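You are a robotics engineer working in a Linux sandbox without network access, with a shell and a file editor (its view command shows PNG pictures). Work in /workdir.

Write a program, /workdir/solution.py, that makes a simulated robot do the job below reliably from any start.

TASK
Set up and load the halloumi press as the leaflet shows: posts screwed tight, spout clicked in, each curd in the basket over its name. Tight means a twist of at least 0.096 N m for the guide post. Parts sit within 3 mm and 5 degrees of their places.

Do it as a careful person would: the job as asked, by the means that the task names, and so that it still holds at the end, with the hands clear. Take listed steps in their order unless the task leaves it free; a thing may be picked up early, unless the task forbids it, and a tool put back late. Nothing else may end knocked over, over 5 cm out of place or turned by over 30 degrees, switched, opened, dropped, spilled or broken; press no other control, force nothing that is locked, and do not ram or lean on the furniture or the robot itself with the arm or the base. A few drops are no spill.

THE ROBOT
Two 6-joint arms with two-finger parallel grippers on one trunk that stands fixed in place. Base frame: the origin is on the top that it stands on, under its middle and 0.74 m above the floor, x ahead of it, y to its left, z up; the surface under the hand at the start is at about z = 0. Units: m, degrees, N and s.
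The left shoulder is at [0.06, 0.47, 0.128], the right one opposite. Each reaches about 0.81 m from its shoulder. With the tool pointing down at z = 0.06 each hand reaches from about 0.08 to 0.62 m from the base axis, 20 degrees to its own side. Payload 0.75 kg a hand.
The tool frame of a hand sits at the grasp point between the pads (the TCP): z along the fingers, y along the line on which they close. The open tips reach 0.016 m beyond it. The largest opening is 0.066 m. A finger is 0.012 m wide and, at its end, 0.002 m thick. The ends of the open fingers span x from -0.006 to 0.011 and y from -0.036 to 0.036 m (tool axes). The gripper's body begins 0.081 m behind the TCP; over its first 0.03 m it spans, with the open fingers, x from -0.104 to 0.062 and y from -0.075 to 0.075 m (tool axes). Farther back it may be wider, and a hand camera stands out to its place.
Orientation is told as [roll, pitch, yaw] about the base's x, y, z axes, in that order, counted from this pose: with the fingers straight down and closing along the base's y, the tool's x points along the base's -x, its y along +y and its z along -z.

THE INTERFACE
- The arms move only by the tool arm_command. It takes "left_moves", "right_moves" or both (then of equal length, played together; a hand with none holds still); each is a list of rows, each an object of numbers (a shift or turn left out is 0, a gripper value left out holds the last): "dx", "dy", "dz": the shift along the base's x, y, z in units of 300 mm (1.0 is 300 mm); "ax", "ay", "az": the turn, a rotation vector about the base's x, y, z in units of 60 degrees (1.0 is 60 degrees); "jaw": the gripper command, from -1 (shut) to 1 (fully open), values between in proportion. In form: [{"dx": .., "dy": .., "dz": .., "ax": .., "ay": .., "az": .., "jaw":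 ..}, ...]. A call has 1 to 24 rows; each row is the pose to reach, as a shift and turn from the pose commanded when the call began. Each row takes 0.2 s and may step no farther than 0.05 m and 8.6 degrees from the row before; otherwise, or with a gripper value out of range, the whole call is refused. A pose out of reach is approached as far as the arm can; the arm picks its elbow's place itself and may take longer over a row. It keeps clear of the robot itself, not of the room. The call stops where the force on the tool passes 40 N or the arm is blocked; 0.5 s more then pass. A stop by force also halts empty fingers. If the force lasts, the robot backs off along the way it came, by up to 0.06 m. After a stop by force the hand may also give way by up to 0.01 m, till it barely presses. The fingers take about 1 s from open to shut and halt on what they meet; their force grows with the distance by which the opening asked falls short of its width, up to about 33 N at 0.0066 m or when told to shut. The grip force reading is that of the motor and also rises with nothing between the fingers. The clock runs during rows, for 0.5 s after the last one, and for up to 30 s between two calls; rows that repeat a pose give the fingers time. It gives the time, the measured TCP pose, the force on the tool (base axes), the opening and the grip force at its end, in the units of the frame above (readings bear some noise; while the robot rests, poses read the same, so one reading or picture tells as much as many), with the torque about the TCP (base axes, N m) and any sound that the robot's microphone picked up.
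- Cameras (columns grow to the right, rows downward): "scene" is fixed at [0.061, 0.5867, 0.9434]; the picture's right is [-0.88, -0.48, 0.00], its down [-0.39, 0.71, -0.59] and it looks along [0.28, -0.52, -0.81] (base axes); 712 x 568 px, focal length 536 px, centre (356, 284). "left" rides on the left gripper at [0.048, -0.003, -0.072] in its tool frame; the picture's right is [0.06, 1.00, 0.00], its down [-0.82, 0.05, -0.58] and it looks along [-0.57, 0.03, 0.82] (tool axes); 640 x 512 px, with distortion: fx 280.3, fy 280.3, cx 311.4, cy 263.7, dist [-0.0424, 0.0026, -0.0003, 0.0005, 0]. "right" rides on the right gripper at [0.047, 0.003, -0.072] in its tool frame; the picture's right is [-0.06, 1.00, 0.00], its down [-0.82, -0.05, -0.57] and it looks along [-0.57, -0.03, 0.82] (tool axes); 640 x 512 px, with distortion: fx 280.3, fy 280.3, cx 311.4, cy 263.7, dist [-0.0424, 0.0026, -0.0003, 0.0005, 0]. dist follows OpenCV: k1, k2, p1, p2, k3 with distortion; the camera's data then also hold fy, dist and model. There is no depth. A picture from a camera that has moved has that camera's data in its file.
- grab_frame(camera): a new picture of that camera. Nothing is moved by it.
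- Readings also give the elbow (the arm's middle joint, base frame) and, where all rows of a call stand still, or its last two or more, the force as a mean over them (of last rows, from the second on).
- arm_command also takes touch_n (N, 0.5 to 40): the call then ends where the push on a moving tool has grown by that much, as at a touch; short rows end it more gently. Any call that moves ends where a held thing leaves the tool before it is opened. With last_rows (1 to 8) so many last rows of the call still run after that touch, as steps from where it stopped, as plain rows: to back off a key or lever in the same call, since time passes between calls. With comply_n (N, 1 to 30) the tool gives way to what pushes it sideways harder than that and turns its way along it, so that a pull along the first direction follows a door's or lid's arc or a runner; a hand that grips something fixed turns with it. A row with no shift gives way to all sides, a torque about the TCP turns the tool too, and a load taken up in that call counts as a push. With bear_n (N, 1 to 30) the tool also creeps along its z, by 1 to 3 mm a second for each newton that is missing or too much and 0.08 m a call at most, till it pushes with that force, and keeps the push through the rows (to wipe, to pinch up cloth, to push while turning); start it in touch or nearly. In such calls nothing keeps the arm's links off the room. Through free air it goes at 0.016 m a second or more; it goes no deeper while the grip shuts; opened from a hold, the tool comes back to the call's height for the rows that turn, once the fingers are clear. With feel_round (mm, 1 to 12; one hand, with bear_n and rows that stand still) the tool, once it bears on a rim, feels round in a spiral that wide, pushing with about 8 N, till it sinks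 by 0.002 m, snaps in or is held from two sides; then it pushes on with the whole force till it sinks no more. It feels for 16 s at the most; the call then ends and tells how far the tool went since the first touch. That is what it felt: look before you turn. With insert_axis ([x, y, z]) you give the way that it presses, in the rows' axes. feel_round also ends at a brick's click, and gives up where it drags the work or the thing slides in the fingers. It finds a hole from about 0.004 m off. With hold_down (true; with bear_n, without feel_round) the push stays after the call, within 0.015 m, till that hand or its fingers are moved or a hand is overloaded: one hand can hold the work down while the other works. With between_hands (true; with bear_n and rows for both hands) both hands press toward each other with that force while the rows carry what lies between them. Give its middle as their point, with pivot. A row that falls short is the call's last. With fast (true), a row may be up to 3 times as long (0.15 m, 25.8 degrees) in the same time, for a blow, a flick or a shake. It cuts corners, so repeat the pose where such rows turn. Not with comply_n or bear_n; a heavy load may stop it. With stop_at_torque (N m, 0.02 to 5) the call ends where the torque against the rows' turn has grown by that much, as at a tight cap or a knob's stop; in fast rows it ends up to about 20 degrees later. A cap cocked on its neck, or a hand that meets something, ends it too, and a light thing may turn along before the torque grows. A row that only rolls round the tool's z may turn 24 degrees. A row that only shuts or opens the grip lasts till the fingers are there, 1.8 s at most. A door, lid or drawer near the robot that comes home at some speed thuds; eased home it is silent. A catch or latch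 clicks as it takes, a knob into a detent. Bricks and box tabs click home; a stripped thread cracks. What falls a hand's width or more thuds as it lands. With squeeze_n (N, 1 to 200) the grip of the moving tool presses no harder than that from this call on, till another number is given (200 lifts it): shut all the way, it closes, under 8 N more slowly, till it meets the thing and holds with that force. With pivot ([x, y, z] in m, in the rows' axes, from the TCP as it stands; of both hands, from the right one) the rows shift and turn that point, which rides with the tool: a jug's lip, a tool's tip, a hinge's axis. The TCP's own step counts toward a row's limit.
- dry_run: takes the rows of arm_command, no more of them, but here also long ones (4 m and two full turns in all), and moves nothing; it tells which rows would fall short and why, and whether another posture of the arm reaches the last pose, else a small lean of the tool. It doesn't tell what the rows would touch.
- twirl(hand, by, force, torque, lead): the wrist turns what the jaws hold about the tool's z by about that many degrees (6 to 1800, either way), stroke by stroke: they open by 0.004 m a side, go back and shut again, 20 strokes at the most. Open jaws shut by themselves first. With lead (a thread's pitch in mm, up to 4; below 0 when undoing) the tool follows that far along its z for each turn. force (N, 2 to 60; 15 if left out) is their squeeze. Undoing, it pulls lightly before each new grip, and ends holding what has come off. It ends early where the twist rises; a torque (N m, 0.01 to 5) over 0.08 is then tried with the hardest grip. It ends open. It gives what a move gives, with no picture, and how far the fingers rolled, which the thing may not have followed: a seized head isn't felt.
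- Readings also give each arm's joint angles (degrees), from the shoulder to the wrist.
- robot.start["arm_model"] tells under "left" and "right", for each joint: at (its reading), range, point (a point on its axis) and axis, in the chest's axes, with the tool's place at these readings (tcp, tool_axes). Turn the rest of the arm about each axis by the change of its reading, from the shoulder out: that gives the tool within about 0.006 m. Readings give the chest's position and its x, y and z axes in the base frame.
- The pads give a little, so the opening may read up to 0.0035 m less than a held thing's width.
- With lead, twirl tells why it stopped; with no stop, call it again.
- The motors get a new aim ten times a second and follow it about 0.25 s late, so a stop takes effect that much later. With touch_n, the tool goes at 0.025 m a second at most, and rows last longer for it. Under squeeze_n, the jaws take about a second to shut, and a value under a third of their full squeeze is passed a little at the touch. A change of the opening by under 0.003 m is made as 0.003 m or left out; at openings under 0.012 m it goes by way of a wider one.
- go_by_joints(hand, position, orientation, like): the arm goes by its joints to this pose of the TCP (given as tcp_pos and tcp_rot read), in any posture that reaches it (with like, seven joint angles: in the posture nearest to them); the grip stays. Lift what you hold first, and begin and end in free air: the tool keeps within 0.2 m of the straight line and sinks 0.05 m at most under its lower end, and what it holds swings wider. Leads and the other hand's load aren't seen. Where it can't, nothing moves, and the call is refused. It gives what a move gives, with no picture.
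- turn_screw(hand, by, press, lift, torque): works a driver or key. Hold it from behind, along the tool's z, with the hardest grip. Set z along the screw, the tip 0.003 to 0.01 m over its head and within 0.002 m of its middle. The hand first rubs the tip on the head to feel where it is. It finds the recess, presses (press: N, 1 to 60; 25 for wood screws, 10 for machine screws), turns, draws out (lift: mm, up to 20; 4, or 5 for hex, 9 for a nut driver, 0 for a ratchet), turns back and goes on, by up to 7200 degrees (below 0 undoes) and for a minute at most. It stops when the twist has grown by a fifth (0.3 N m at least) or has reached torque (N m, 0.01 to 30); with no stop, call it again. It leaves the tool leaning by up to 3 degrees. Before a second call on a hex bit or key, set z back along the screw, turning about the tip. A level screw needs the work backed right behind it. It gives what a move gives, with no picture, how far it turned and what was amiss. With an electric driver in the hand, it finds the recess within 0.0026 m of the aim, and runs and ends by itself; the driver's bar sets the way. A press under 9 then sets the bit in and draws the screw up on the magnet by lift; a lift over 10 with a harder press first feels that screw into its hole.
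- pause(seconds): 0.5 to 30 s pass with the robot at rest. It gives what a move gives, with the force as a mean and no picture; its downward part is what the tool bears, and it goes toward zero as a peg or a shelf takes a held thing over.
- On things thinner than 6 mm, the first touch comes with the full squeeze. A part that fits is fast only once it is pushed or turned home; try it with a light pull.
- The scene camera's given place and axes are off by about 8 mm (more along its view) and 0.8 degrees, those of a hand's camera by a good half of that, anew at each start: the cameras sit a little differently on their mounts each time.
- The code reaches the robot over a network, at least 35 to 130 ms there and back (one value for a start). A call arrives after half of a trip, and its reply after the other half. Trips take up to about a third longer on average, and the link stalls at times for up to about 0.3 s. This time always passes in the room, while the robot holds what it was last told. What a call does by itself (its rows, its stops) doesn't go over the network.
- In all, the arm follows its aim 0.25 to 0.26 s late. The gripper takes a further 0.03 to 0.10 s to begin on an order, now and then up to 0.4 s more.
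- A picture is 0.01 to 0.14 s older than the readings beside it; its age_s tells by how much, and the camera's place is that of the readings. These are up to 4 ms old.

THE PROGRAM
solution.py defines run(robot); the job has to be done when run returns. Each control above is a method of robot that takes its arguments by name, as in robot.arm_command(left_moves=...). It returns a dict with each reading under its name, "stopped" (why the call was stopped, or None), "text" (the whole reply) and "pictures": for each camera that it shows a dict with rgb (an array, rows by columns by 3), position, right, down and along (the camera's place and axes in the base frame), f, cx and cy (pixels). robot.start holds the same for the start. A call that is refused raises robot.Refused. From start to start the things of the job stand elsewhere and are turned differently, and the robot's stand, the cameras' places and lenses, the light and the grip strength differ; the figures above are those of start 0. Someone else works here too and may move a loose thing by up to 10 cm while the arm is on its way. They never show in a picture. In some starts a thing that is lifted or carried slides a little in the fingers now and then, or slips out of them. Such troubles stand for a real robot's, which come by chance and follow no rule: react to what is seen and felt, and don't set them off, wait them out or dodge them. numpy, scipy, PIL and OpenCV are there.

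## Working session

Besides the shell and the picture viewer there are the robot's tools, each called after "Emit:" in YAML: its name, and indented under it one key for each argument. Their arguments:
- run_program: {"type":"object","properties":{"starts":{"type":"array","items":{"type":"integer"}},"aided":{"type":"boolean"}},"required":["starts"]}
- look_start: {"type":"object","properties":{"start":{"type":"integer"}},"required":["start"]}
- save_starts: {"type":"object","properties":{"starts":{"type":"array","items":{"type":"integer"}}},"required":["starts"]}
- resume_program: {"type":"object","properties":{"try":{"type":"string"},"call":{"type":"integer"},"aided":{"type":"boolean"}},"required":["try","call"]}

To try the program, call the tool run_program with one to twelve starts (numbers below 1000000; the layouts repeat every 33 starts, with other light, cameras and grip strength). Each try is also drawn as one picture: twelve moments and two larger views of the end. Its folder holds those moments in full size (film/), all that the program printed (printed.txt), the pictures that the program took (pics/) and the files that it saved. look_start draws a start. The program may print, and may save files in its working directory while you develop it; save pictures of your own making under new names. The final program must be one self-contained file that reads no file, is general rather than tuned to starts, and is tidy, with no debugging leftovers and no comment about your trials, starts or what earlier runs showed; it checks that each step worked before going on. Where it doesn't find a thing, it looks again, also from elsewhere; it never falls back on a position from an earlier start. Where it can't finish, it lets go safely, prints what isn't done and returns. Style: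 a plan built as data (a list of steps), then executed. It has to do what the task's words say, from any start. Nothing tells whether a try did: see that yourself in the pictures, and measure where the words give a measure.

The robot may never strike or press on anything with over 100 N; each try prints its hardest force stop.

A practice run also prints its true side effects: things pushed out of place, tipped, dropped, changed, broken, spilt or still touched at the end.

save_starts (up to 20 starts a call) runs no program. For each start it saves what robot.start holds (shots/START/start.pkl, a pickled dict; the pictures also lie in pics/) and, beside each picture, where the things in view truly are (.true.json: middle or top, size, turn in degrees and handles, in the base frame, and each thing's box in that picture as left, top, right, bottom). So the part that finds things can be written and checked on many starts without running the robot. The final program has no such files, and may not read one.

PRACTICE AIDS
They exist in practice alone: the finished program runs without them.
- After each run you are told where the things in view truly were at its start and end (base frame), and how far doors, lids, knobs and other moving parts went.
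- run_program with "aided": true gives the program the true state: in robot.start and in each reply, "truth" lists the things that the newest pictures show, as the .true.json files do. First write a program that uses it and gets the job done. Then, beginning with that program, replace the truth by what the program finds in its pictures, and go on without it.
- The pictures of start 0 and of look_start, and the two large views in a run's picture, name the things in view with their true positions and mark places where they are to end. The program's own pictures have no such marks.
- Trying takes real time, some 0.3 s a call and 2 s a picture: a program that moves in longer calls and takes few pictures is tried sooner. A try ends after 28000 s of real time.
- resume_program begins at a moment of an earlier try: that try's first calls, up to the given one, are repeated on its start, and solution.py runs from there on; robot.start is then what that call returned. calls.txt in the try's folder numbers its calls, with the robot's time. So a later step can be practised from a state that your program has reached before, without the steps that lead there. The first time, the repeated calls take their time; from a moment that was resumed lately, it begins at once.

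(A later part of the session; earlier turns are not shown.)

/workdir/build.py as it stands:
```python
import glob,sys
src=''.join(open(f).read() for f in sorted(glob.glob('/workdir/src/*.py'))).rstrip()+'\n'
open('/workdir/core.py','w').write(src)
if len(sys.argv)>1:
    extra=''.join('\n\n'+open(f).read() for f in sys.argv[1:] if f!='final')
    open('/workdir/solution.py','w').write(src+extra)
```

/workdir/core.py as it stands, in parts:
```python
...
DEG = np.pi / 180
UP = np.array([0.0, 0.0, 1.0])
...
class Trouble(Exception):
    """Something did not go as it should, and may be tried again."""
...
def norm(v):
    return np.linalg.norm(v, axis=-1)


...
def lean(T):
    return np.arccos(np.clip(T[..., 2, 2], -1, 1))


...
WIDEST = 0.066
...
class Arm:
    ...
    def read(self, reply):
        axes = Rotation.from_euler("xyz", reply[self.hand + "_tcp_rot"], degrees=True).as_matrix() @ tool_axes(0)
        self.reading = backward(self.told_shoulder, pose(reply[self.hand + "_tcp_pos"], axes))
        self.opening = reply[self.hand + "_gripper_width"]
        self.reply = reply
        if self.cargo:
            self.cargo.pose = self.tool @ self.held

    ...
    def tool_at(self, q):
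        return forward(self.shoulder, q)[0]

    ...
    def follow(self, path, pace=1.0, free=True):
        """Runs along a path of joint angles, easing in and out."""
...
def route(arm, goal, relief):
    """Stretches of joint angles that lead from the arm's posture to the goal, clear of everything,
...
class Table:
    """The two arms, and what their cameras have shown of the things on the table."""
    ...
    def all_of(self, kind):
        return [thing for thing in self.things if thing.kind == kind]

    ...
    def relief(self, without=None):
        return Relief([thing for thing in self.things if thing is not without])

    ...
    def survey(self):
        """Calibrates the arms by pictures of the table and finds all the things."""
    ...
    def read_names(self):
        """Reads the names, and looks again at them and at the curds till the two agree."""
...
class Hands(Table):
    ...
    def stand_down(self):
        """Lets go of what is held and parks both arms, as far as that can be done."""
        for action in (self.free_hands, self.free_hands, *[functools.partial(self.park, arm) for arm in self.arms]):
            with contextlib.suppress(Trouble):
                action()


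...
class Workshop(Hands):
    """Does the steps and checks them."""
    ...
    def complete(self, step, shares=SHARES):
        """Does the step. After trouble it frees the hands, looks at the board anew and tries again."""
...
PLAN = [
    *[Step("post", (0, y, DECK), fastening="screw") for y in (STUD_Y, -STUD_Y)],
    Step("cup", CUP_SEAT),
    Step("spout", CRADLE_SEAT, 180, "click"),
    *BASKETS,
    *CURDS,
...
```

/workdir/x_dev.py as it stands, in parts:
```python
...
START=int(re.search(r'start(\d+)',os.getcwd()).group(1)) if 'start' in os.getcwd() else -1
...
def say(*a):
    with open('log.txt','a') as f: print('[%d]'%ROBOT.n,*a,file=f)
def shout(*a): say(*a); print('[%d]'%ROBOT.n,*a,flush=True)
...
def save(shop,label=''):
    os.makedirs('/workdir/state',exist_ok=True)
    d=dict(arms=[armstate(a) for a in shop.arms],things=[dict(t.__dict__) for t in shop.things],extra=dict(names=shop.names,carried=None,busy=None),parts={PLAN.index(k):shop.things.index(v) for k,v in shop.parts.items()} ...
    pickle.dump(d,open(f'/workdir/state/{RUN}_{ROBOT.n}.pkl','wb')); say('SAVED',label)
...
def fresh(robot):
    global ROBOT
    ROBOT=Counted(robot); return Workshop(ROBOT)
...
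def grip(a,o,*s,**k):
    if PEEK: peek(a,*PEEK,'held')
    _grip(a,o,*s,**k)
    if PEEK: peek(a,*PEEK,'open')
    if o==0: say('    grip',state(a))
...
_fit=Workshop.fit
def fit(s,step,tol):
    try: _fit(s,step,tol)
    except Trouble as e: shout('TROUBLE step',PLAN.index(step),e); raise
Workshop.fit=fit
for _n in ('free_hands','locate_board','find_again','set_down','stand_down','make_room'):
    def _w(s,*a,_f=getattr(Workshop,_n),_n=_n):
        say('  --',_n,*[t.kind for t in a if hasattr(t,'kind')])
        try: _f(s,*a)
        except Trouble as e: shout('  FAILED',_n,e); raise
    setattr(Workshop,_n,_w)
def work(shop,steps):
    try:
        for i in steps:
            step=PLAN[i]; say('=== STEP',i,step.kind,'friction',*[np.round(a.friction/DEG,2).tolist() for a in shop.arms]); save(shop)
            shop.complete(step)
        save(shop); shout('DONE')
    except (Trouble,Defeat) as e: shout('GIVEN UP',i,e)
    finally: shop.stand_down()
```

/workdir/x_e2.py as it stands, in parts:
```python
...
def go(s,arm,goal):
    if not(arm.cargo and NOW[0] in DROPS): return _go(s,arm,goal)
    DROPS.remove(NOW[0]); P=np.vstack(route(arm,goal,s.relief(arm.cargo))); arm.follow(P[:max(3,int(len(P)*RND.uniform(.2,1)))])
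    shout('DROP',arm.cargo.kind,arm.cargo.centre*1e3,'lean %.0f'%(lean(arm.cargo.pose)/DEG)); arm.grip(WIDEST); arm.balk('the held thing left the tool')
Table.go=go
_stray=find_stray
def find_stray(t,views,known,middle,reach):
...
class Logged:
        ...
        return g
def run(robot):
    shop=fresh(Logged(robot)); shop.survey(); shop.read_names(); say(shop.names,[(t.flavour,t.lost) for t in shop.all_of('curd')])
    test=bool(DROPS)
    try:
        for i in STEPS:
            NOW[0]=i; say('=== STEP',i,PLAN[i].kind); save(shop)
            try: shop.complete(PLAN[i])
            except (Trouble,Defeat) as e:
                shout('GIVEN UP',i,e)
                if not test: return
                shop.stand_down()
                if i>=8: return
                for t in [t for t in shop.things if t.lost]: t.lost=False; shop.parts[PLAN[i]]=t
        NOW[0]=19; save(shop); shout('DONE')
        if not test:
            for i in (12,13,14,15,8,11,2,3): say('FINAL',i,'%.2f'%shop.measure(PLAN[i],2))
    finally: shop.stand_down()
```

```bash
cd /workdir
python3 - <<'E'
s=open('x_e2.py').read()
i=s.index('_stray=find_stray'); j=s.index('def run(robot)')
open('x_e4.py','w').write('''# dev: full runs in which the harness itself drops things on the way (starts 200..299)
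import random
RND=random.Random(START); NOW=[None]; FINAL=[False]
DROPS=[RND.choice([0,1]),8,9,10,11,RND.choice([0,1,2,4,5,6,7]),RND.choice([0,1,12,13,14,15,16,17,18])]*(200<=START<300)
_go=Table.go
def go(s,arm,goal):
    if not(arm.cargo and NOW[0] in DROPS and (s.carried[0].final or RND.random()<.3)): return _go(s,arm,goal)
    DROPS.remove(NOW[0]); P=np.vstack(route(arm,goal,s.relief(arm.cargo))); d=np.r_[0,np.cumsum(norm(np.diff(arm.tool_at(P)[:,:3,3],axis=0)))]
    arm.follow(P[:max(3,int(np.searchsorted(d,d[-1]*RND.uniform(.15,1))))])
    shout('DROP',arm.cargo.kind,np.round(arm.cargo.centre*1e3),'lean %.0f'%(lean(arm.cargo.pose)/DEG)); arm.grip(WIDEST)
    arm.jaw=0; arm.opening=0; raise Trouble('dropped')
Table.go=go
'''+s[i:j]+'''def fit(s,step,tol):
    try: _fit(s,step,tol)
    except Trouble as e: (say if 'dropped' in str(e) else shout)('TROUBLE step',PLAN.index(step),e); raise
Workshop.fit=fit
def run(robot):
    shop=fresh(Logged(robot)); shop.survey(); shop.read_names(); say(shop.names,[(t.flavour,t.lost) for t in shop.all_of('curd')])
    failed=set()
    try:
        for i in range(len(PLAN)):
            if set(PLAN[i].covers)&failed or (i>=16 and failed&set(PLAN[:2])): failed.add(PLAN[i]); continue
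            NOW[0]=i; say('=== STEP',i,PLAN[i].kind); save(shop)
            try: shop.complete(PLAN[i])
            except (Trouble,Defeat) as e:
                shout('GIVEN UP',i,e); failed.add(PLAN[i]); shop.stand_down()
                if any(t.lost for t in shop.things) or shop.carried: return
        NOW[0]=19; save(shop); shout('DONE' if not failed else 'END')
    finally: shop.stand_down()
''')
E
python3 - <<'E'
s=open('/workdir/x_e4.py').read()
s=s.replace("shout('DROP'","say('DROP'").replace("    arm.jaw=0; arm.opening=0; raise Trouble('dropped')","    raise Trouble('dropped')")
open('/workdir/x_e4.py','w').write(s)
E
rm -rf src_038; cp -r src src_038; python3 build.py x_dev.py x_e4.py && python3 -c "import solution" && head -14 x_e4.py
```

```text
# dev: full runs in which the harness itself drops things on the way (starts 200..299)
import random
RND=random.Random(START); NOW=[None]; FINAL=[False]
DROPS=[RND.choice([0,1]),8,9,10,11,RND.choice([0,1,2,4,5,6,7]),RND.choice([0,1,12,13,14,15,16,17,18])]*(200<=START<300)
_go=Table.go
def go(s,arm,goal):
    if not(arm.cargo and NOW[0] in DROPS and (s.carried[0].final or RND.random()<.3)): return _go(s,arm,goal)
    DROPS.remove(NOW[0]); P=np.vstack(route(arm,goal,s.relief(arm.cargo))); d=np.r_[0,np.cumsum(norm(np.diff(arm.tool_at(P)[:,:3,3],axis=0)))]
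    arm.follow(P[:max(3,int(np.searchsorted(d,d[-1]*RND.uniform(.15,1))))])
    say('DROP',arm.cargo.kind,np.round(arm.cargo.centre*1e3),'lean %.0f'%(lean(arm.cargo.pose)/DEG)); arm.grip(WIDEST)
    raise Trouble('dropped')
Table.go=go
_stray=find_stray
def find_stray(t,views,known,middle,reach):
```

Emit:
run_program:
  starts: [203,207,211,213,215,218,219,223,225,227,228,230]
  aided: true

```text
start 203: the program ran to its end; ended at 7147 s after 2521 calls; force stops 0; side effects: hp weight1 was dropped, not set down; hp curd0 was dropped, not set down; hp curd3 was dropped, not set down; hp curd2 was dropped, not set down; picture: runs/038_start203/film.png
truly, at the start (base frame, m): draining board middle [0.402, 0.007, 0.048], turned -94.0 degrees; whey cup middle [0.248, -0.1, 0.023], turned -86.0 degrees; rush basket middle [0.244, 0.339, 0.018], turned 30.0 degrees; plain curd middle [0.251, -0.311, 0.022], turned -151.0 degrees; curd follower middle [0.237, 0.236, 0.015], turned 161.0 degrees; rush basket middle [0.347, 0.252, 0.018], turned -163.0 degrees; mint curd middle [0.083, -0.139, 0.022], turned -101.0 degrees; curd follower middle [0.079, 0.103, 0.015], turned -148.0 degrees; rush basket middle [0.323, 0.451, 0.018], turned 163.0 degrees; plain curd middle [0.586, -0.39, 0.022], turned 21.0 degrees; curd follower middle [0.248, 0.075, 0.015], turned -94.0 degrees; rush basket middle [0.438, 0.332, 0.018], turned 33.0 degrees; chilli curd middle [0.345, -0.353, 0.022], turned 47.0 degrees; curd follower middle [0.631, 0.31, 0.015], turned 70.0 degrees; press beam middle [0.17, 0.0, 0.028], turned -90.0 degrees; press weight middle [0.253, -0.404, 0.015], turned -173.0 degrees
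truly, at the end (base frame, m): draining board middle [0.405, 0.007, 0.048], turned -95.0 degrees; whey cup middle [0.34, 0.013, 0.031], turned -82.0 degrees; rush basket middle [0.442, -0.028, 0.103], turned -72.0 degrees; plain curd middle [0.442, -0.029, 0.111], turned -159.0 degrees; curd follower middle [0.448, 0.036, 0.148], turned 85.0 degrees; rush basket middle [0.448, 0.038, 0.103], turned 111.0 degrees; mint curd middle [0.448, 0.036, 0.111], turned -111.0 degrees; curd follower middle [0.453, 0.104, 0.148], turned -111.0 degrees; rush basket middle [0.453, 0.102, 0.103], turned 144.0 degrees; plain curd middle [0.453, 0.103, 0.111], turned -20.0 degrees; curd follower middle [0.442, -0.029, 0.148], turned -161.0 degrees; rush basket middle [0.437, -0.094, 0.103], turned -106.0 degrees; chilli curd middle [0.437, -0.093, 0.111], turned -1.0 degrees; curd follower middle [0.438, -0.095, 0.148], turned -10.0 degrees; press beam middle [0.445, 0.003, 0.19], turned -94.0 degrees; press weight middle [0.441, -0.062, 0.194], turned -13.0 degrees
[1014] TROUBLE step 8 the curd isn't where it was
[2223]   FAILED make_room no hand can bring the weight to its place
[2223] TROUBLE step 17 no hand can bring the weight to its place
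[2253]   FAILED make_room no hand can bring the weight to its place
[2253] TROUBLE step 17 no hand can bring the weight to its place
[2280]   FAILED make_room no hand can bring the weight to its place
[2280] TROUBLE step 17 no hand can bring the weight to its place
[2309]   FAILED make_room no hand can bring the weight to its place
[2309] TROUBLE step 17 no hand can bring the weight to its place
[2337]   FAILED make_room no hand can bring the weight to its place
[2337] TROUBLE step 17 no hand can bring the weight to its place
[2365]   FAILED make_room no hand can bring the weight to its place
[2365] TROUBLE step 17 no hand can bring the weight to its place
[2393]   FAILED make_room no hand can bring the weight to its place
[2393] TROUBLE step 17 no hand can bring the weight to its place
[2421]   FAILED make_room no hand can bring the weight to its place
[2421] TROUBLE step 17 no hand can bring the weight to its place
[2453]   FAILED make_room no hand can bring the weight to its place
[2453] TROUBLE step 17 no hand can bring the weight to its place
[2453] GIVEN UP 17 no hand can bring the weight to its place
[2519] END

start 207: the program ran to its end; ended at 5443 s after 2106 calls; force stops 0; side effects: none; picture: runs/038_start207/film.png
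truly, at the start (base frame, m): draining board middle [0.472, -0.051, 0.048], turned -89.0 degrees; whey cup middle [0.312, -0.131, 0.023], turned -92.0 degrees; rush basket middle [0.156, 0.201, 0.018], turned 82.0 degrees; plain curd middle [0.469, -0.575, 0.022], turned -151.0 degrees; curd follower middle [0.367, 0.343, 0.015], turned 136.0 degrees; rush basket middle [0.222, 0.336, 0.018], turned 34.0 degrees; mint curd middle [0.171, -0.304, 0.022], turned -136.0 degrees; curd follower middle [0.128, 0.028, 0.015], turned -160.0 degrees; rush basket middle [0.537, 0.204, 0.018], turned -145.0 degrees; plain curd middle [0.326, -0.325, 0.028], turned -64.0 degrees; curd follower middle [0.438, 0.223, 0.015], turned 122.0 degrees; rush basket middle [0.322, 0.239, 0.018], turned -121.0 degrees; chilli curd middle [0.218, -0.422, 0.022], turned -111.0 degrees; curd follower middle [0.613, 0.335, 0.015], turned -122.0 degrees; press beam middle [0.228, -0.052, 0.028], turned -91.0 degrees; press weight middle [0.27, -0.538, 0.015], turned 158.0 degrees
truly, at the end (base frame, m): draining board middle [0.473, -0.052, 0.048], turned -88.0 degrees; whey cup middle [0.408, -0.054, 0.031], turned -83.0 degrees; rush basket middle [0.51, 0.048, 0.103], turned 30.0 degrees; plain curd middle [0.51, 0.047, 0.111], turned -4.0 degrees; curd follower middle [0.516, -0.15, 0.148], turned -9.0 degrees; rush basket middle [0.515, -0.151, 0.103], turned -20.0 degrees; mint curd middle [0.511, -0.018, 0.111], turned -41.0 degrees; curd follower middle [0.509, 0.047, 0.148], turned -156.0 degrees; rush basket middle [0.514, -0.084, 0.103], turned -133.0 degrees; plain curd middle [0.514, -0.084, 0.111], turned -73.0 degrees; curd follower middle [0.512, -0.016, 0.148], turned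 168.0 degrees; rush basket middle [0.512, -0.018, 0.103], turned -67.0 degrees; chilli curd middle [0.515, -0.15, 0.111], turned -55.0 degrees; curd follower middle [0.513, -0.084, 0.148], turned -83.0 degrees; press beam middle [0.513, -0.05, 0.19], turned -88.0 degrees; press weight middle [0.515, -0.115, 0.194], turned 137.0 degrees
[1494] TROUBLE step 11 the curd doesn't sit in its place
[2105] DONE

start 211: the program ran to its end; ended at 7317 s after 2678 calls; force stops 0; side effects: hp curd0 was dropped, not set down; hp curd1 was dropped, not set down; hp curd3 was dropped, not set down; hp curd2 was dropped, not set down; picture: runs/038_start211/film.png
truly, at the start (base frame, m): draining board middle [0.457, 0.063, 0.048], turned -91.0 degrees; whey cup middle [0.267, -0.01, 0.023], turned -92.0 degrees; rush basket middle [0.621, 0.496, 0.018], turned 74.0 degrees; plain curd middle [0.38, -0.175, 0.028], turned -94.0 degrees; curd follower middle [0.279, 0.144, 0.015], turned -119.0 degrees; rush basket middle [0.345, 0.293, 0.018], turned -99.0 degrees; mint curd middle [0.458, -0.409, 0.022], turned 46.0 degrees; curd follower middle [0.256, 0.37, 0.015], turned 7.0 degrees; rush basket middle [0.507, 0.392, 0.018], turned -23.0 degrees; plain curd middle [0.566, -0.234, 0.026], turned 149.0 degrees; curd follower middle [0.342, 0.423, 0.015], turned 156.0 degrees; rush basket middle [0.463, 0.293, 0.018], turned -93.0 degrees; chilli curd middle [0.4, -0.265, 0.022], turned -63.0 degrees; curd follower middle [0.664, 0.337, 0.015], turned 91.0 degrees; press beam middle [0.142, -0.014, 0.028], turned 110.0 degrees; press weight middle [0.181, -0.342, 0.015], turned -53.0 degrees
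truly, at the end (base frame, m): draining board middle [0.457, 0.064, 0.048], turned -90.0 degrees; whey cup middle [0.392, 0.064, 0.031], turned -105.0 degrees; rush basket middle [0.498, 0.098, 0.103], turned -31.0 degrees; plain curd middle [0.497, 0.163, 0.111], turned 118.0 degrees; curd follower middle [0.497, 0.098, 0.148], turned 19.0 degrees; rush basket middle [0.497, 0.163, 0.103], turned -83.0 degrees; mint curd middle [0.497, 0.098, 0.111], turned -25.0 degrees; curd follower middle [0.497, 0.163, 0.148], turned 172.0 degrees; rush basket middle [0.497, 0.032, 0.103], turned -134.0 degrees; plain curd middle [0.496, 0.032, 0.111], turned -152.0 degrees; curd follower middle [0.495, -0.036, 0.148], turned -174.0 degrees; rush basket middle [0.497, -0.037, 0.103], turned -86.0 degrees; chilli curd middle [0.497, -0.036, 0.111], turned 77.0 degrees; curd follower middle [0.497, 0.031, 0.148], turned 76.0 degrees; press beam middle [0.497, 0.064, 0.19], turned 90.0 degrees; press weight middle [0.498, -0.002, 0.194], turned -156.0 degrees
[994] TROUBLE step 8 the right arm was stopped: it is held up
[1241] TROUBLE step 9 the right arm was stopped: it is held up
[1344] TROUBLE step 9 the right arm was stopped: stopped in row 5 (right hand): the held thing left the tool; the commanded pose is now the measured one
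[1437] TROUBLE step 9 the left arm was stopped: stopped in row 7 (left hand): the held thing left the tool; the commanded pose is now the measured one
[1823] TROUBLE step 10 the curd doesn't sit in its place
[2298] TROUBLE step 10 the curd doesn't sit in its place
[2676] DONE

start 213: the program ran to its end; ended at 5870 s after 2121 calls; force stops 0; side effects: none; picture: runs/038_start213/film.png
truly, at the start (base frame, m): draining board middle [0.42, -0.05, 0.048], turned -90.0 degrees; whey cup middle [0.229, -0.098, 0.023], turned 18.0 degrees; rush basket middle [0.256, 0.048, 0.018], turned -171.0 degrees; plain curd middle [0.54, -0.29, 0.028], turned -111.0 degrees; curd follower middle [0.567, 0.414, 0.015], turned -5.0 degrees; rush basket middle [0.373, 0.356, 0.018], turned -102.0 degrees; mint curd middle [0.365, -0.512, 0.022], turned -123.0 degrees; curd follower middle [0.66, 0.228, 0.015], turned 8.0 degrees; rush basket middle [0.448, 0.191, 0.018], turned 29.0 degrees; plain curd middle [0.566, -0.398, 0.022], turned 155.0 degrees; curd follower middle [0.176, 0.25, 0.015], turned 120.0 degrees; rush basket middle [0.552, 0.233, 0.018], turned -112.0 degrees; chilli curd middle [0.607, -0.485, 0.022], turned 11.0 degrees; curd follower middle [0.355, 0.243, 0.015], turned 87.0 degrees; press beam middle [0.125, -0.088, 0.028], turned -85.0 degrees; press weight middle [0.347, -0.437, 0.015], turned 179.0 degrees
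truly, at the end (base frame, m): draining board middle [0.42, -0.051, 0.048], turned -90.0 degrees; whey cup middle [0.354, -0.051, 0.031], turned -117.0 degrees; rush basket middle [0.459, 0.048, 0.103], turned 142.0 degrees; plain curd middle [0.46, -0.084, 0.111], turned -46.0 degrees; curd follower middle [0.567, 0.414, 0.015], turned -5.0 degrees; rush basket middle [0.461, -0.017, 0.103], turned 132.0 degrees; mint curd middle [0.46, -0.016, 0.111], turned -6.0 degrees; curd follower middle [0.459, -0.083, 0.148], turned 2.0 degrees; rush basket middle [0.46, -0.149, 0.103], turned 156.0 degrees; plain curd middle [0.505, -0.239, 0.022], turned 146.0 degrees; curd follower middle [0.459, -0.016, 0.148], turned -33.0 degrees; rush basket middle [0.46, -0.085, 0.103], turned -105.0 degrees; chilli curd middle [0.46, -0.149, 0.111], turned 6.0 degrees; curd follower middle [0.461, -0.149, 0.148], turned 64.0 degrees; press beam middle [0.125, -0.088, 0.028], turned -85.0 degrees; press weight middle [0.347, -0.437, 0.015], turned 179.0 degrees
[1048]   FAILED make_room no hand can bring the curd to its place
[1048] TROUBLE step 8 no hand can bring the curd to its place
[1068]   FAILED make_room no hand can bring the curd to its place
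[1068] TROUBLE step 8 no hand can bring the curd to its place
[1088]   FAILED make_room no hand can bring the curd to its place
[1088] TROUBLE step 8 no hand can bring the curd to its place
[1106]   FAILED make_room no hand can bring the curd to its place
[1106] TROUBLE step 8 no hand can bring the curd to its place
[1125]   FAILED make_room no hand can bring the curd to its place
[1125] TROUBLE step 8 no hand can bring the curd to its place
[1145]   FAILED make_room no hand can bring the curd to its place
[1145] TROUBLE step 8 no hand can bring the curd to its place
[1167]   FAILED make_room no hand can bring the curd to its place
[1167] TROUBLE step 8 no hand can bring the curd to its place
[1187]   FAILED make_room no hand can bring the curd to its place
[1187] TROUBLE step 8 no hand can bring the curd to its place
[1205]   FAILED make_room no hand can bring the curd to its place
[1205] TROUBLE step 8 no hand can bring the curd to its place
[1205] GIVEN UP 8 no hand can bring the curd to its place
[2119] END

start 215: the program ran to its end; ended at 7459 s after 2532 calls; force stops 0; side effects: none; picture: runs/038_start215/film.png
truly, at the start (base frame, m): draining board middle [0.453, 0.047, 0.048], turned -94.0 degrees; whey cup middle [0.292, 0.045, 0.023], turned -103.0 degrees; rush basket middle [0.518, 0.389, 0.018], turned 54.0 degrees; plain curd middle [0.669, -0.328, 0.022], turned -62.0 degrees; curd follower middle [0.364, 0.421, 0.015], turned -113.0 degrees; rush basket middle [0.368, 0.33, 0.018], turned -79.0 degrees; mint curd middle [0.176, -0.124, 0.022], turned -93.0 degrees; curd follower middle [0.224, 0.477, 0.015], turned 69.0 degrees; rush basket middle [0.461, 0.282, 0.018], turned -85.0 degrees; plain curd middle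 [0.5, -0.316, 0.022], turned -87.0 degrees; curd follower middle [0.437, 0.416, 0.015], turned -6.0 degrees; rush basket middle [0.639, 0.376, 0.018], turned -41.0 degrees; chilli curd middle [0.215, -0.199, 0.028], turned 91.0 degrees; curd follower middle [0.4, 0.5, 0.015], turned -166.0 degrees; press beam middle [0.167, 0.169, 0.028], turned 102.0 degrees; press weight middle [0.3, -0.351, 0.015], turned 40.0 degrees
truly, at the end (base frame, m): draining board middle [0.454, 0.047, 0.048], turned -94.0 degrees; whey cup middle [0.388, 0.05, 0.031], turned -113.0 degrees; rush basket middle [0.494, 0.076, 0.103], turned -41.0 degrees; plain curd middle [0.491, 0.012, 0.111], turned 117.0 degrees; curd follower middle [0.494, 0.076, 0.148], turned 99.0 degrees; rush basket middle [0.491, 0.013, 0.103], turned -29.0 degrees; mint curd middle [0.495, 0.075, 0.111], turned 92.0 degrees; rush basket middle [0.487, -0.054, 0.103], turned -72.0 degrees; plain curd middle [0.501, 0.142, 0.111], turned -144.0 degrees; curd follower middle [0.49, 0.013, 0.148], turned 5.0 degrees; rush basket middle [0.5, 0.142, 0.103], turned 37.0 degrees; chilli curd middle [0.486, -0.054, 0.111], turned 65.0 degrees; curd follower middle [0.5, 0.142, 0.148], turned 62.0 degrees; press beam middle [0.165, 0.171, 0.028], turned 101.0 degrees; press weight middle [0.3, -0.351, 0.015], turned 40.0 degrees; press weight middle [0.392, -0.35, 0.015], turned 67.0 degrees
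[2381]   FAILED make_room no hand can bring the follower to its place
[2381] TROUBLE step 15 no hand can bring the follower to its place
[2401]   FAILED make_room no hand can bring the follower to its place
[2401] TROUBLE step 15 no hand can bring the follower to its place
[2418]   FAILED make_room no hand can bring the follower to its place
[2418] TROUBLE step 15 no hand can bring the follower to its place
[2438]   FAILED make_room no hand can bring the follower to its place
[2438] TROUBLE step 15 no hand can bring the follower to its place
[2459]   FAILED make_room no hand can bring the follower to its place
[2459] TROUBLE step 15 no hand can bring the follower to its place
[2476]   FAILED make_room no hand can bring the follower to its place
[2476] TROUBLE step 15 no hand can bring the follower to its place
[2495]   FAILED make_room no hand can bring the follower to its place
[2495] TROUBLE step 15 no hand can bring the follower to its place
[2514]   FAILED make_room no hand can bring the follower to its place
[2514] TROUBLE step 15 no hand can bring the follower to its place
[2530]   FAILED make_room no hand can bring the follower to its place
[2530] TROUBLE step 15 no hand can bring the follower to its place
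[2530] GIVEN UP 15 no hand can bring the follower to its place
[2532] END

start 218: the program ran to its end; ended at 5607 s after 1849 calls; force stops 0; side effects: none; picture: runs/038_start218/film.png
truly, at the start (base frame, m): draining board middle [0.421, -0.05, 0.048], turned -90.0 degrees; whey cup middle [0.627, -0.286, 0.023], turned -98.0 degrees; rush basket middle [0.067, 0.099, 0.018], turned 175.0 degrees; plain curd middle [0.721, -0.293, 0.022], turned -27.0 degrees; curd follower middle [0.171, 0.198, 0.015], turned 44.0 degrees; rush basket middle [0.211, 0.376, 0.018], turned 70.0 degrees; mint curd middle [0.491, -0.464, 0.022], turned -51.0 degrees; curd follower middle [0.407, 0.198, 0.015], turned 94.0 degrees; rush basket middle [0.491, 0.391, 0.018], turned -135.0 degrees; plain curd middle [0.429, -0.274, 0.028], turned -75.0 degrees; curd follower middle [0.298, 0.182, 0.015], turned -74.0 degrees; rush basket middle [0.497, 0.235, 0.018], turned -30.0 degrees; chilli curd middle [0.267, -0.357, 0.022], turned -64.0 degrees; curd follower middle [0.618, 0.291, 0.015], turned -169.0 degrees; press beam middle [0.25, -0.053, 0.028], turned -96.0 degrees; press weight middle [0.216, -0.457, 0.015], turned 23.0 degrees
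truly, at the end (base frame, m): draining board middle [0.42, -0.05, 0.048], turned -90.0 degrees; whey cup middle [0.355, -0.05, 0.031], turned -161.0 degrees; rush basket middle [0.483, 0.072, 0.117], turned 152.0 degrees; plain curd middle [0.721, -0.293, 0.022], turned -27.0 degrees; curd follower middle [0.171, 0.198, 0.015], turned 44.0 degrees; rush basket middle [0.461, -0.15, 0.103], turned -66.0 degrees; mint curd middle [0.483, -0.455, 0.022], turned -41.0 degrees; curd follower middle [0.407, 0.198, 0.015], turned 94.0 degrees; rush basket middle [0.46, -0.083, 0.103], turned -142.0 degrees; curd follower middle [0.298, 0.182, 0.015], turned -74.0 degrees; rush basket middle [0.46, -0.017, 0.103], turned 0.0 degrees; chilli curd middle [0.267, -0.357, 0.022], turned -64.0 degrees; curd follower middle [0.618, 0.291, 0.015], turned -169.0 degrees; press beam middle [0.25, -0.053, 0.028], turned -96.0 degrees; press weight middle [0.216, -0.457, 0.015], turned 23.0 degrees; press weight middle [0.391, -0.561, 0.015], turned -142.0 degrees
[89] TROUBLE step 0 the right arm was stopped: stopped in row 8 (right hand): the held thing left the tool; the commanded pose is now the measured one
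[150] TROUBLE step 0 the right arm was stopped: stopped in row 8 (right hand): the held thing left the tool; the commanded pose is now the measured one
[1848] GIVEN UP 8 a curd isn't found

start 219: the program ran to its end; ended at 7673 s after 2732 calls; force stops 0; side effects: none; picture: runs/038_start219/film.png
truly, at the start (base frame, m): draining board middle [0.459, -0.028, 0.048], turned -93.0 degrees; whey cup middle [0.233, -0.38, 0.023], turned 66.0 degrees; rush basket middle [0.321, 0.243, 0.018], turned -167.0 degrees; plain curd middle [0.693, -0.316, 0.022], turned -111.0 degrees; curd follower middle [0.2, 0.257, 0.015], turned 65.0 degrees; rush basket middle [0.457, 0.271, 0.018], turned 173.0 degrees; mint curd middle [0.298, -0.511, 0.022], turned 57.0 degrees; curd follower middle [0.41, 0.396, 0.015], turned 177.0 degrees; rush basket middle [0.716, 0.305, 0.018], turned -175.0 degrees; plain curd middle [0.479, -0.402, 0.022], turned 36.0 degrees; curd follower middle [0.314, 0.338, 0.015], turned 28.0 degrees; rush basket middle [0.602, 0.281, 0.018], turned 114.0 degrees; chilli curd middle [0.109, -0.028, 0.022], turned 8.0 degrees; curd follower middle [0.59, 0.381, 0.015], turned -57.0 degrees; press beam middle [0.22, -0.05, 0.028], turned -90.0 degrees; press weight middle [0.388, -0.41, 0.015], turned 86.0 degrees
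truly, at the end (base frame, m): draining board middle [0.459, -0.028, 0.048], turned -94.0 degrees; whey cup middle [0.394, -0.023, 0.031], turned -105.0 degrees; rush basket middle [0.496, -0.063, 0.103], turned 91.0 degrees; plain curd middle [0.496, -0.062, 0.111], turned -138.0 degrees; curd follower middle [0.492, -0.128, 0.148], turned -45.0 degrees; rush basket middle [0.501, 0.003, 0.103], turned 77.0 degrees; mint curd middle [0.501, 0.002, 0.111], turned -134.0 degrees; curd follower middle [0.501, 0.003, 0.148], turned 49.0 degrees; rush basket middle [0.491, -0.13, 0.103], turned -78.0 degrees; plain curd middle [0.504, 0.068, 0.111], turned 143.0 degrees; curd follower middle [0.496, -0.063, 0.148], turned 83.0 degrees; rush basket middle [0.505, 0.068, 0.103], turned 110.0 degrees; chilli curd middle [0.493, -0.129, 0.111], turned -46.0 degrees; curd follower middle [0.504, 0.067, 0.148], turned 5.0 degrees; press beam middle [0.5, -0.03, 0.19], turned -94.0 degrees; press weight middle [0.496, -0.095, 0.194], turned 22.0 degrees
[1011] TROUBLE step 7 the basket isn't where it was
[1426] TROUBLE step 9 the right arm was stopped: stopped in row 5 (right hand): the held thing left the tool; the commanded pose is now the measured one
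[2728] DONE

start 223: the program ran to its end; ended at 5953 s after 2205 calls; force stops 0; side effects: none; picture: runs/038_start223/film.png
truly, at the start (base frame, m): draining board middle [0.461, 0.053, 0.048], turned -87.0 degrees; whey cup middle [0.288, -0.054, 0.023], turned -71.0 degrees; rush basket middle [0.128, 0.163, 0.018], turned -18.0 degrees; plain curd middle [0.424, -0.387, 0.022], turned -121.0 degrees; curd follower middle [0.302, 0.32, 0.015], turned -134.0 degrees; rush basket middle [0.426, 0.466, 0.018], turned 98.0 degrees; mint curd middle [0.512, -0.408, 0.022], turned 176.0 degrees; curd follower middle [0.307, 0.423, 0.015], turned -161.0 degrees; rush basket middle [0.482, 0.311, 0.018], turned -170.0 degrees; plain curd middle [0.329, -0.3, 0.022], turned -68.0 degrees; curd follower middle [0.623, 0.475, 0.015], turned -101.0 degrees; rush basket middle [0.599, 0.309, 0.018], turned 1.0 degrees; chilli curd middle [0.647, -0.294, 0.022], turned -164.0 degrees; curd follower middle [0.624, 0.395, 0.015], turned -174.0 degrees; press beam middle [0.21, 0.087, 0.028], turned -91.0 degrees; press weight middle [0.464, -0.28, 0.015], turned -17.0 degrees
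truly, at the end (base frame, m): draining board middle [0.457, 0.054, 0.048], turned -88.0 degrees; whey cup middle [0.392, 0.051, 0.031], turned -32.0 degrees; rush basket middle [0.495, 0.087, 0.103], turned -91.0 degrees; plain curd middle [0.497, 0.022, 0.111], turned -54.0 degrees; curd follower middle [0.5, -0.045, 0.148], turned -87.0 degrees; rush basket middle [0.493, 0.156, 0.103], turned 86.0 degrees; mint curd middle [0.495, 0.088, 0.111], turned 78.0 degrees; curd follower middle [0.498, 0.022, 0.148], turned -121.0 degrees; rush basket middle [0.501, -0.044, 0.103], turned -169.0 degrees; plain curd middle [0.492, 0.156, 0.111], turned -173.0 degrees; curd follower middle [0.495, 0.088, 0.148], turned -125.0 degrees; rush basket middle [0.497, 0.022, 0.103], turned 5.0 degrees; chilli curd middle [0.501, -0.044, 0.111], turned 165.0 degrees; curd follower middle [0.493, 0.156, 0.148], turned 150.0 degrees; press beam middle [0.497, 0.055, 0.19], turned -87.0 degrees; press weight middle [0.494, 0.12, 0.194], turned -4.0 degrees
[127] TROUBLE step 0 the left arm was stopped: it is held up
[822] TROUBLE step 6 the basket isn't where it was
[1382] TROUBLE step 10 the right arm was stopped: stopped in row 6 (right hand): the held thing left the tool; the commanded pose is now the measured one
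[2202] DONE

start 225: the program ran to its end; ended at 5654 s after 2185 calls; force stops 0; side effects: none; picture: runs/038_start225/film.png
truly, at the start (base frame, m): draining board middle [0.431, 0.091, 0.048], turned -90.0 degrees; whey cup middle [0.281, -0.024, 0.023], turned -84.0 degrees; rush basket middle [0.277, 0.238, 0.018], turned -110.0 degrees; plain curd middle [0.603, -0.261, 0.022], turned -128.0 degrees; curd follower middle [0.35, 0.518, 0.015], turned -30.0 degrees; rush basket middle [0.479, 0.461, 0.018], turned -64.0 degrees; mint curd middle [0.376, -0.343, 0.022], turned 101.0 degrees; curd follower middle [0.328, 0.346, 0.015], turned -171.0 degrees; rush basket middle [0.511, 0.345, 0.018], turned 92.0 degrees; plain curd middle [0.236, -0.129, 0.028], turned 163.0 degrees; curd follower middle [0.226, 0.426, 0.015], turned 89.0 degrees; rush basket middle [0.604, 0.355, 0.018], turned 81.0 degrees; chilli curd middle [0.382, -0.149, 0.028], turned 159.0 degrees; curd follower middle [0.642, 0.437, 0.015], turned 2.0 degrees; press beam middle [0.196, 0.109, 0.028], turned -93.0 degrees; press weight middle [0.16, -0.215, 0.015], turned -121.0 degrees
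truly, at the end (base frame, m): draining board middle [0.431, 0.093, 0.048], turned -91.0 degrees; whey cup middle [0.366, 0.093, 0.031], turned -77.0 degrees; rush basket middle [0.47, 0.124, 0.103], turned 159.0 degrees; plain curd middle [0.471, 0.058, 0.111], turned -141.0 degrees; curd follower middle [0.47, 0.058, 0.148], turned -143.0 degrees; rush basket middle [0.472, 0.19, 0.103], turned -58.0 degrees; mint curd middle [0.47, 0.124, 0.111], turned 69.0 degrees; curd follower middle [0.471, 0.19, 0.148], turned -62.0 degrees; rush basket middle [0.47, 0.058, 0.103], turned 76.0 degrees; curd follower middle [0.469, -0.008, 0.148], turned -100.0 degrees; rush basket middle [0.47, -0.007, 0.103], turned 95.0 degrees; chilli curd middle [0.469, -0.008, 0.111], turned 138.0 degrees; curd follower middle [0.47, 0.126, 0.148], turned -51.0 degrees; press beam middle [0.472, 0.091, 0.19], turned 89.0 degrees; press weight middle [0.473, 0.157, 0.194], turned -54.0 degrees; press weight middle [0.471, 0.024, 0.194], turned -49.0 degrees
[1609] TROUBLE step 12 the follower isn't where it was
[2182] DONE

start 227: the program ran to its end; ended at 6918 s after 2294 calls; force stops 0; side effects: hp curd0 was dropped, not set down; hp curd3 was dropped, not set down; hp curd1 was dropped, not set down; hp curd2 was dropped, not set down; picture: runs/038_start227/film.png
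truly, at the start (base frame, m): draining board middle [0.371, 0.0, 0.048], turned -90.0 degrees; whey cup middle [0.178, -0.043, 0.023], turned -171.0 degrees; rush basket middle [0.056, 0.281, 0.018], turned 131.0 degrees; plain curd middle [0.474, -0.489, 0.022], turned -156.0 degrees; curd follower middle [0.185, 0.101, 0.015], turned 98.0 degrees; rush basket middle [0.31, 0.237, 0.018], turned 33.0 degrees; mint curd middle [0.195, -0.145, 0.022], turned 9.0 degrees; curd follower middle [0.594, 0.336, 0.015], turned -20.0 degrees; rush basket middle [0.263, 0.342, 0.018], turned 95.0 degrees; plain curd middle [0.293, -0.467, 0.022], turned 166.0 degrees; curd follower middle [0.193, 0.189, 0.015], turned -173.0 degrees; rush basket middle [0.433, 0.239, 0.018], turned 168.0 degrees; chilli curd middle [0.403, -0.373, 0.022], turned -31.0 degrees; curd follower middle [0.391, 0.364, 0.015], turned -51.0 degrees; press beam middle [0.091, -0.023, 0.028], turned 86.0 degrees; press weight middle [0.08, -0.251, 0.015], turned 174.0 degrees
truly, at the end (base frame, m): draining board middle [0.367, -0.002, 0.048], turned -91.0 degrees; whey cup middle [0.302, 0.0, 0.031], turned -51.0 degrees; rush basket middle [0.404, -0.103, 0.103], turned 39.0 degrees; plain curd middle [0.481, -0.189, 0.025], turned -29.0 degrees; curd follower middle [0.404, -0.103, 0.148], turned -110.0 degrees; rush basket middle [0.407, 0.03, 0.103], turned -36.0 degrees; mint curd middle [0.408, 0.03, 0.111], turned 23.0 degrees; curd follower middle [0.407, 0.031, 0.148], turned -90.0 degrees; rush basket middle [0.409, 0.096, 0.103], turned 117.0 degrees; curd follower middle [0.193, 0.189, 0.015], turned -173.0 degrees; rush basket middle [0.406, -0.034, 0.103], turned -167.0 degrees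; chilli curd middle [0.404, -0.102, 0.111], turned -72.0 degrees; press beam middle [0.091, -0.023, 0.028], turned 86.0 degrees; press weight middle [0.08, -0.251, 0.015], turned 174.0 degrees; press weight middle [0.29, -0.375, 0.015], turned 166.0 degrees; whey spout middle [0.331, -0.001, 0.074], turned -91.0 degrees
[1165]   FAILED make_room no hand can bring the curd to its place
[1165] TROUBLE step 8 no hand can bring the curd to its place
[1195]   FAILED make_room no hand can bring the curd to its place
[1195] TROUBLE step 8 no hand can bring the curd to its place
[1225]   FAILED make_room no hand can bring the curd to its place
[1225] TROUBLE step 8 no hand can bring the curd to its place
[1255]   FAILED make_room no hand can bring the curd to its place
[1255] TROUBLE step 8 no hand can bring the curd to its place
[1285]   FAILED make_room no hand can bring the curd to its place
[1285] TROUBLE step 8 no hand can bring the curd to its place
[1315]   FAILED make_room no hand can bring the curd to its place
[1315] TROUBLE step 8 no hand can bring the curd to its place
[1347]   FAILED make_room no hand can bring the curd to its place
[1347] TROUBLE step 8 no hand can bring the curd to its place
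[1377]   FAILED make_room no hand can bring the curd to its place
[1377] TROUBLE step 8 no hand can bring the curd to its place
[1407]   FAILED make_room no hand can bring the curd to its place
[1407] TROUBLE step 8 no hand can bring the curd to its place
[1407] GIVEN UP 8 no hand can bring the curd to its place
[1706]   FAILED make_room no hand can bring the curd to its place
[1706] TROUBLE step 10 no hand can bring the curd to its place
[1730]   FAILED make_room no hand can bring the curd to its place
[1730] TROUBLE step 10 no hand can bring the curd to its place
[1764]   FAILED make_room no hand can bring the curd to its place
[1764] TROUBLE step 10 no hand can bring the curd to its place
[1796]   FAILED make_room no hand can bring the curd to its place
[1796] TROUBLE step 10 no hand can bring the curd to its place
[1830]   FAILED make_room no hand can bring the curd to its place
[1830] TROUBLE step 10 no hand can bring the curd to its place
[1864]   FAILED make_room no hand can bring the curd to its place
[1864] TROUBLE step 10 no hand can bring the curd to its place
[1898]   FAILED make_room no hand can bring the curd to its place
[1898] TROUBLE step 10 no hand can bring the curd to its place
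[1922]   FAILED make_room no hand can bring the curd to its place
[1922] TROUBLE step 10 no hand can bring the curd to its place
[1946]   FAILED make_room no hand can bring the curd to its place
[1946] TROUBLE step 10 no hand can bring the curd to its place
[1946] GIVEN UP 10 no hand can bring the curd to its place
[2291] END

start 228: the program ran to its end; ended at 4302 s after 1557 calls; force stops 0; side effects: none; picture: runs/038_start228/film.png
truly, at the start (base frame, m): draining board middle [0.439, 0.049, 0.048], turned -89.0 degrees; whey cup middle [0.287, -0.092, 0.023], turned -97.0 degrees; rush basket middle [0.196, 0.285, 0.018], turned -47.0 degrees; plain curd middle [0.164, -0.171, 0.022], turned -81.0 degrees; curd follower middle [0.338, 0.328, 0.015], turned -141.0 degrees; rush basket middle [0.542, 0.445, 0.018], turned -50.0 degrees; mint curd middle [0.147, 0.198, 0.022], turned 177.0 degrees; curd follower middle [0.38, 0.465, 0.015], turned 65.0 degrees; rush basket middle [0.476, 0.288, 0.018], turned 59.0 degrees; plain curd middle [0.398, -0.457, 0.022], turned 95.0 degrees; curd follower middle [0.201, 0.414, 0.015], turned 159.0 degrees; rush basket middle [0.644, 0.337, 0.018], turned -73.0 degrees; chilli curd middle [0.431, -0.188, 0.028], turned 52.0 degrees; curd follower middle [0.296, 0.421, 0.015], turned 43.0 degrees; press beam middle [0.22, 0.05, 0.028], turned -90.0 degrees; press weight middle [0.121, 0.035, 0.015], turned -101.0 degrees
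truly, at the end (base frame, m): 
[144] TROUBLE step 0 the right arm was stopped: stopped in row 15 (right hand): the held thing left the tool; the commanded pose is now the measured one
[717]   FAILED make_room no hand can bring the basket to its place
[717] TROUBLE step 5 no hand can bring the basket to its place
[729]   FAILED make_room no hand can bring the basket to its place
[729] TROUBLE step 5 no hand can bring the basket to its place
[737]   FAILED make_room no hand can bring the basket to its place
[737] TROUBLE step 5 no hand can bring the basket to its place
[745]   FAILED make_room no hand can bring the basket to its place
[745] TROUBLE step 5 no hand can bring the basket to its place
[753]   FAILED make_room no hand can bring the basket to its place
[753] TROUBLE step 5 no hand can bring the basket to its place
[761]   FAILED make_room no hand can bring the basket to its place
[761] TROUBLE step 5 no hand can bring the basket to its place
[769]   FAILED make_room no hand can bring the basket to its place
[769] TROUBLE step 5 no hand can bring the basket to its place
[777]   FAILED make_room no hand can bring the basket to its place
[777] TROUBLE step 5 no hand can bring the basket to its place
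[785]   FAILED make_room no hand can bring the basket to its place
[785] TROUBLE step 5 no hand can bring the basket to its place
[785] GIVEN UP 5 no hand can bring the basket to its place
[1555] END

start 230: the program ran to its end; ended at 6200 s after 2358 calls; force stops 0; side effects: none; picture: runs/038_start230/film.png
truly, at the start (base frame, m): draining board middle [0.38, -0.039, 0.048], turned 94.0 degrees; whey cup middle [0.146, -0.103, 0.023], turned 84.0 degrees; rush basket middle [0.123, 0.16, 0.018], turned -122.0 degrees; plain curd middle [0.609, -0.327, 0.022], turned 81.0 degrees; rush basket middle [0.316, 0.254, 0.018], turned 179.0 degrees; mint curd middle [0.36, -0.317, 0.028], turned 127.0 degrees; curd follower middle [0.35, 0.394, 0.015], turned 132.0 degrees; rush basket middle [0.408, 0.214, 0.018], turned -92.0 degrees; plain curd middle [0.603, -0.469, 0.022], turned -83.0 degrees; curd follower middle [0.51, 0.235, 0.015], turned 36.0 degrees; rush basket middle [0.656, 0.24, 0.018], turned 42.0 degrees; chilli curd middle [0.444, -0.361, 0.022], turned -10.0 degrees; curd follower middle [0.544, 0.11, 0.015], turned 90.0 degrees; press beam middle [0.22, -0.05, 0.028], turned -90.0 degrees; press weight middle [0.426, -0.539, 0.015], turned 132.0 degrees; press weight middle [0.358, -0.438, 0.015], turned 100.0 degrees
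truly, at the end (base frame, m): draining board middle [0.379, -0.043, 0.048], turned 93.0 degrees; whey cup middle [0.445, -0.039, 0.031], turned 78.0 degrees; rush basket middle [0.345, -0.144, 0.103], turned 83.0 degrees; plain curd middle [0.337, -0.012, 0.111], turned -15.0 degrees; curd follower middle [0.334, 0.053, 0.148], turned 95.0 degrees; rush basket middle [0.341, -0.08, 0.103], turned 98.0 degrees; mint curd middle [0.342, -0.078, 0.111], turned 16.0 degrees; curd follower middle [0.342, -0.079, 0.148], turned 180.0 degrees; rush basket middle [0.336, -0.012, 0.103], turned 8.0 degrees; plain curd middle [0.344, -0.145, 0.111], turned -123.0 degrees; curd follower middle [0.345, -0.143, 0.148], turned 84.0 degrees; rush basket middle [0.332, 0.053, 0.103], turned 113.0 degrees; chilli curd middle [0.332, 0.053, 0.111], turned -42.0 degrees; curd follower middle [0.338, -0.012, 0.148], turned 78.0 degrees; press beam middle [0.34, -0.044, 0.19], turned -87.0 degrees; press weight middle [0.337, 0.022, 0.194], turned -144.0 degrees
[581] TROUBLE step 2 the cup doesn't sit in its place
[639] TROUBLE step 3 the left arm was stopped: stopped in row 7 (left hand): the held thing left the tool; the commanded pose is now the measured one
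[1241] TROUBLE step 9 the curd doesn't sit in its place
[1450] TROUBLE step 10 the right arm was stopped: stopped in row 8 (right hand): the held thing left the tool; the commanded pose is now the measured one
[2355] DONE
```

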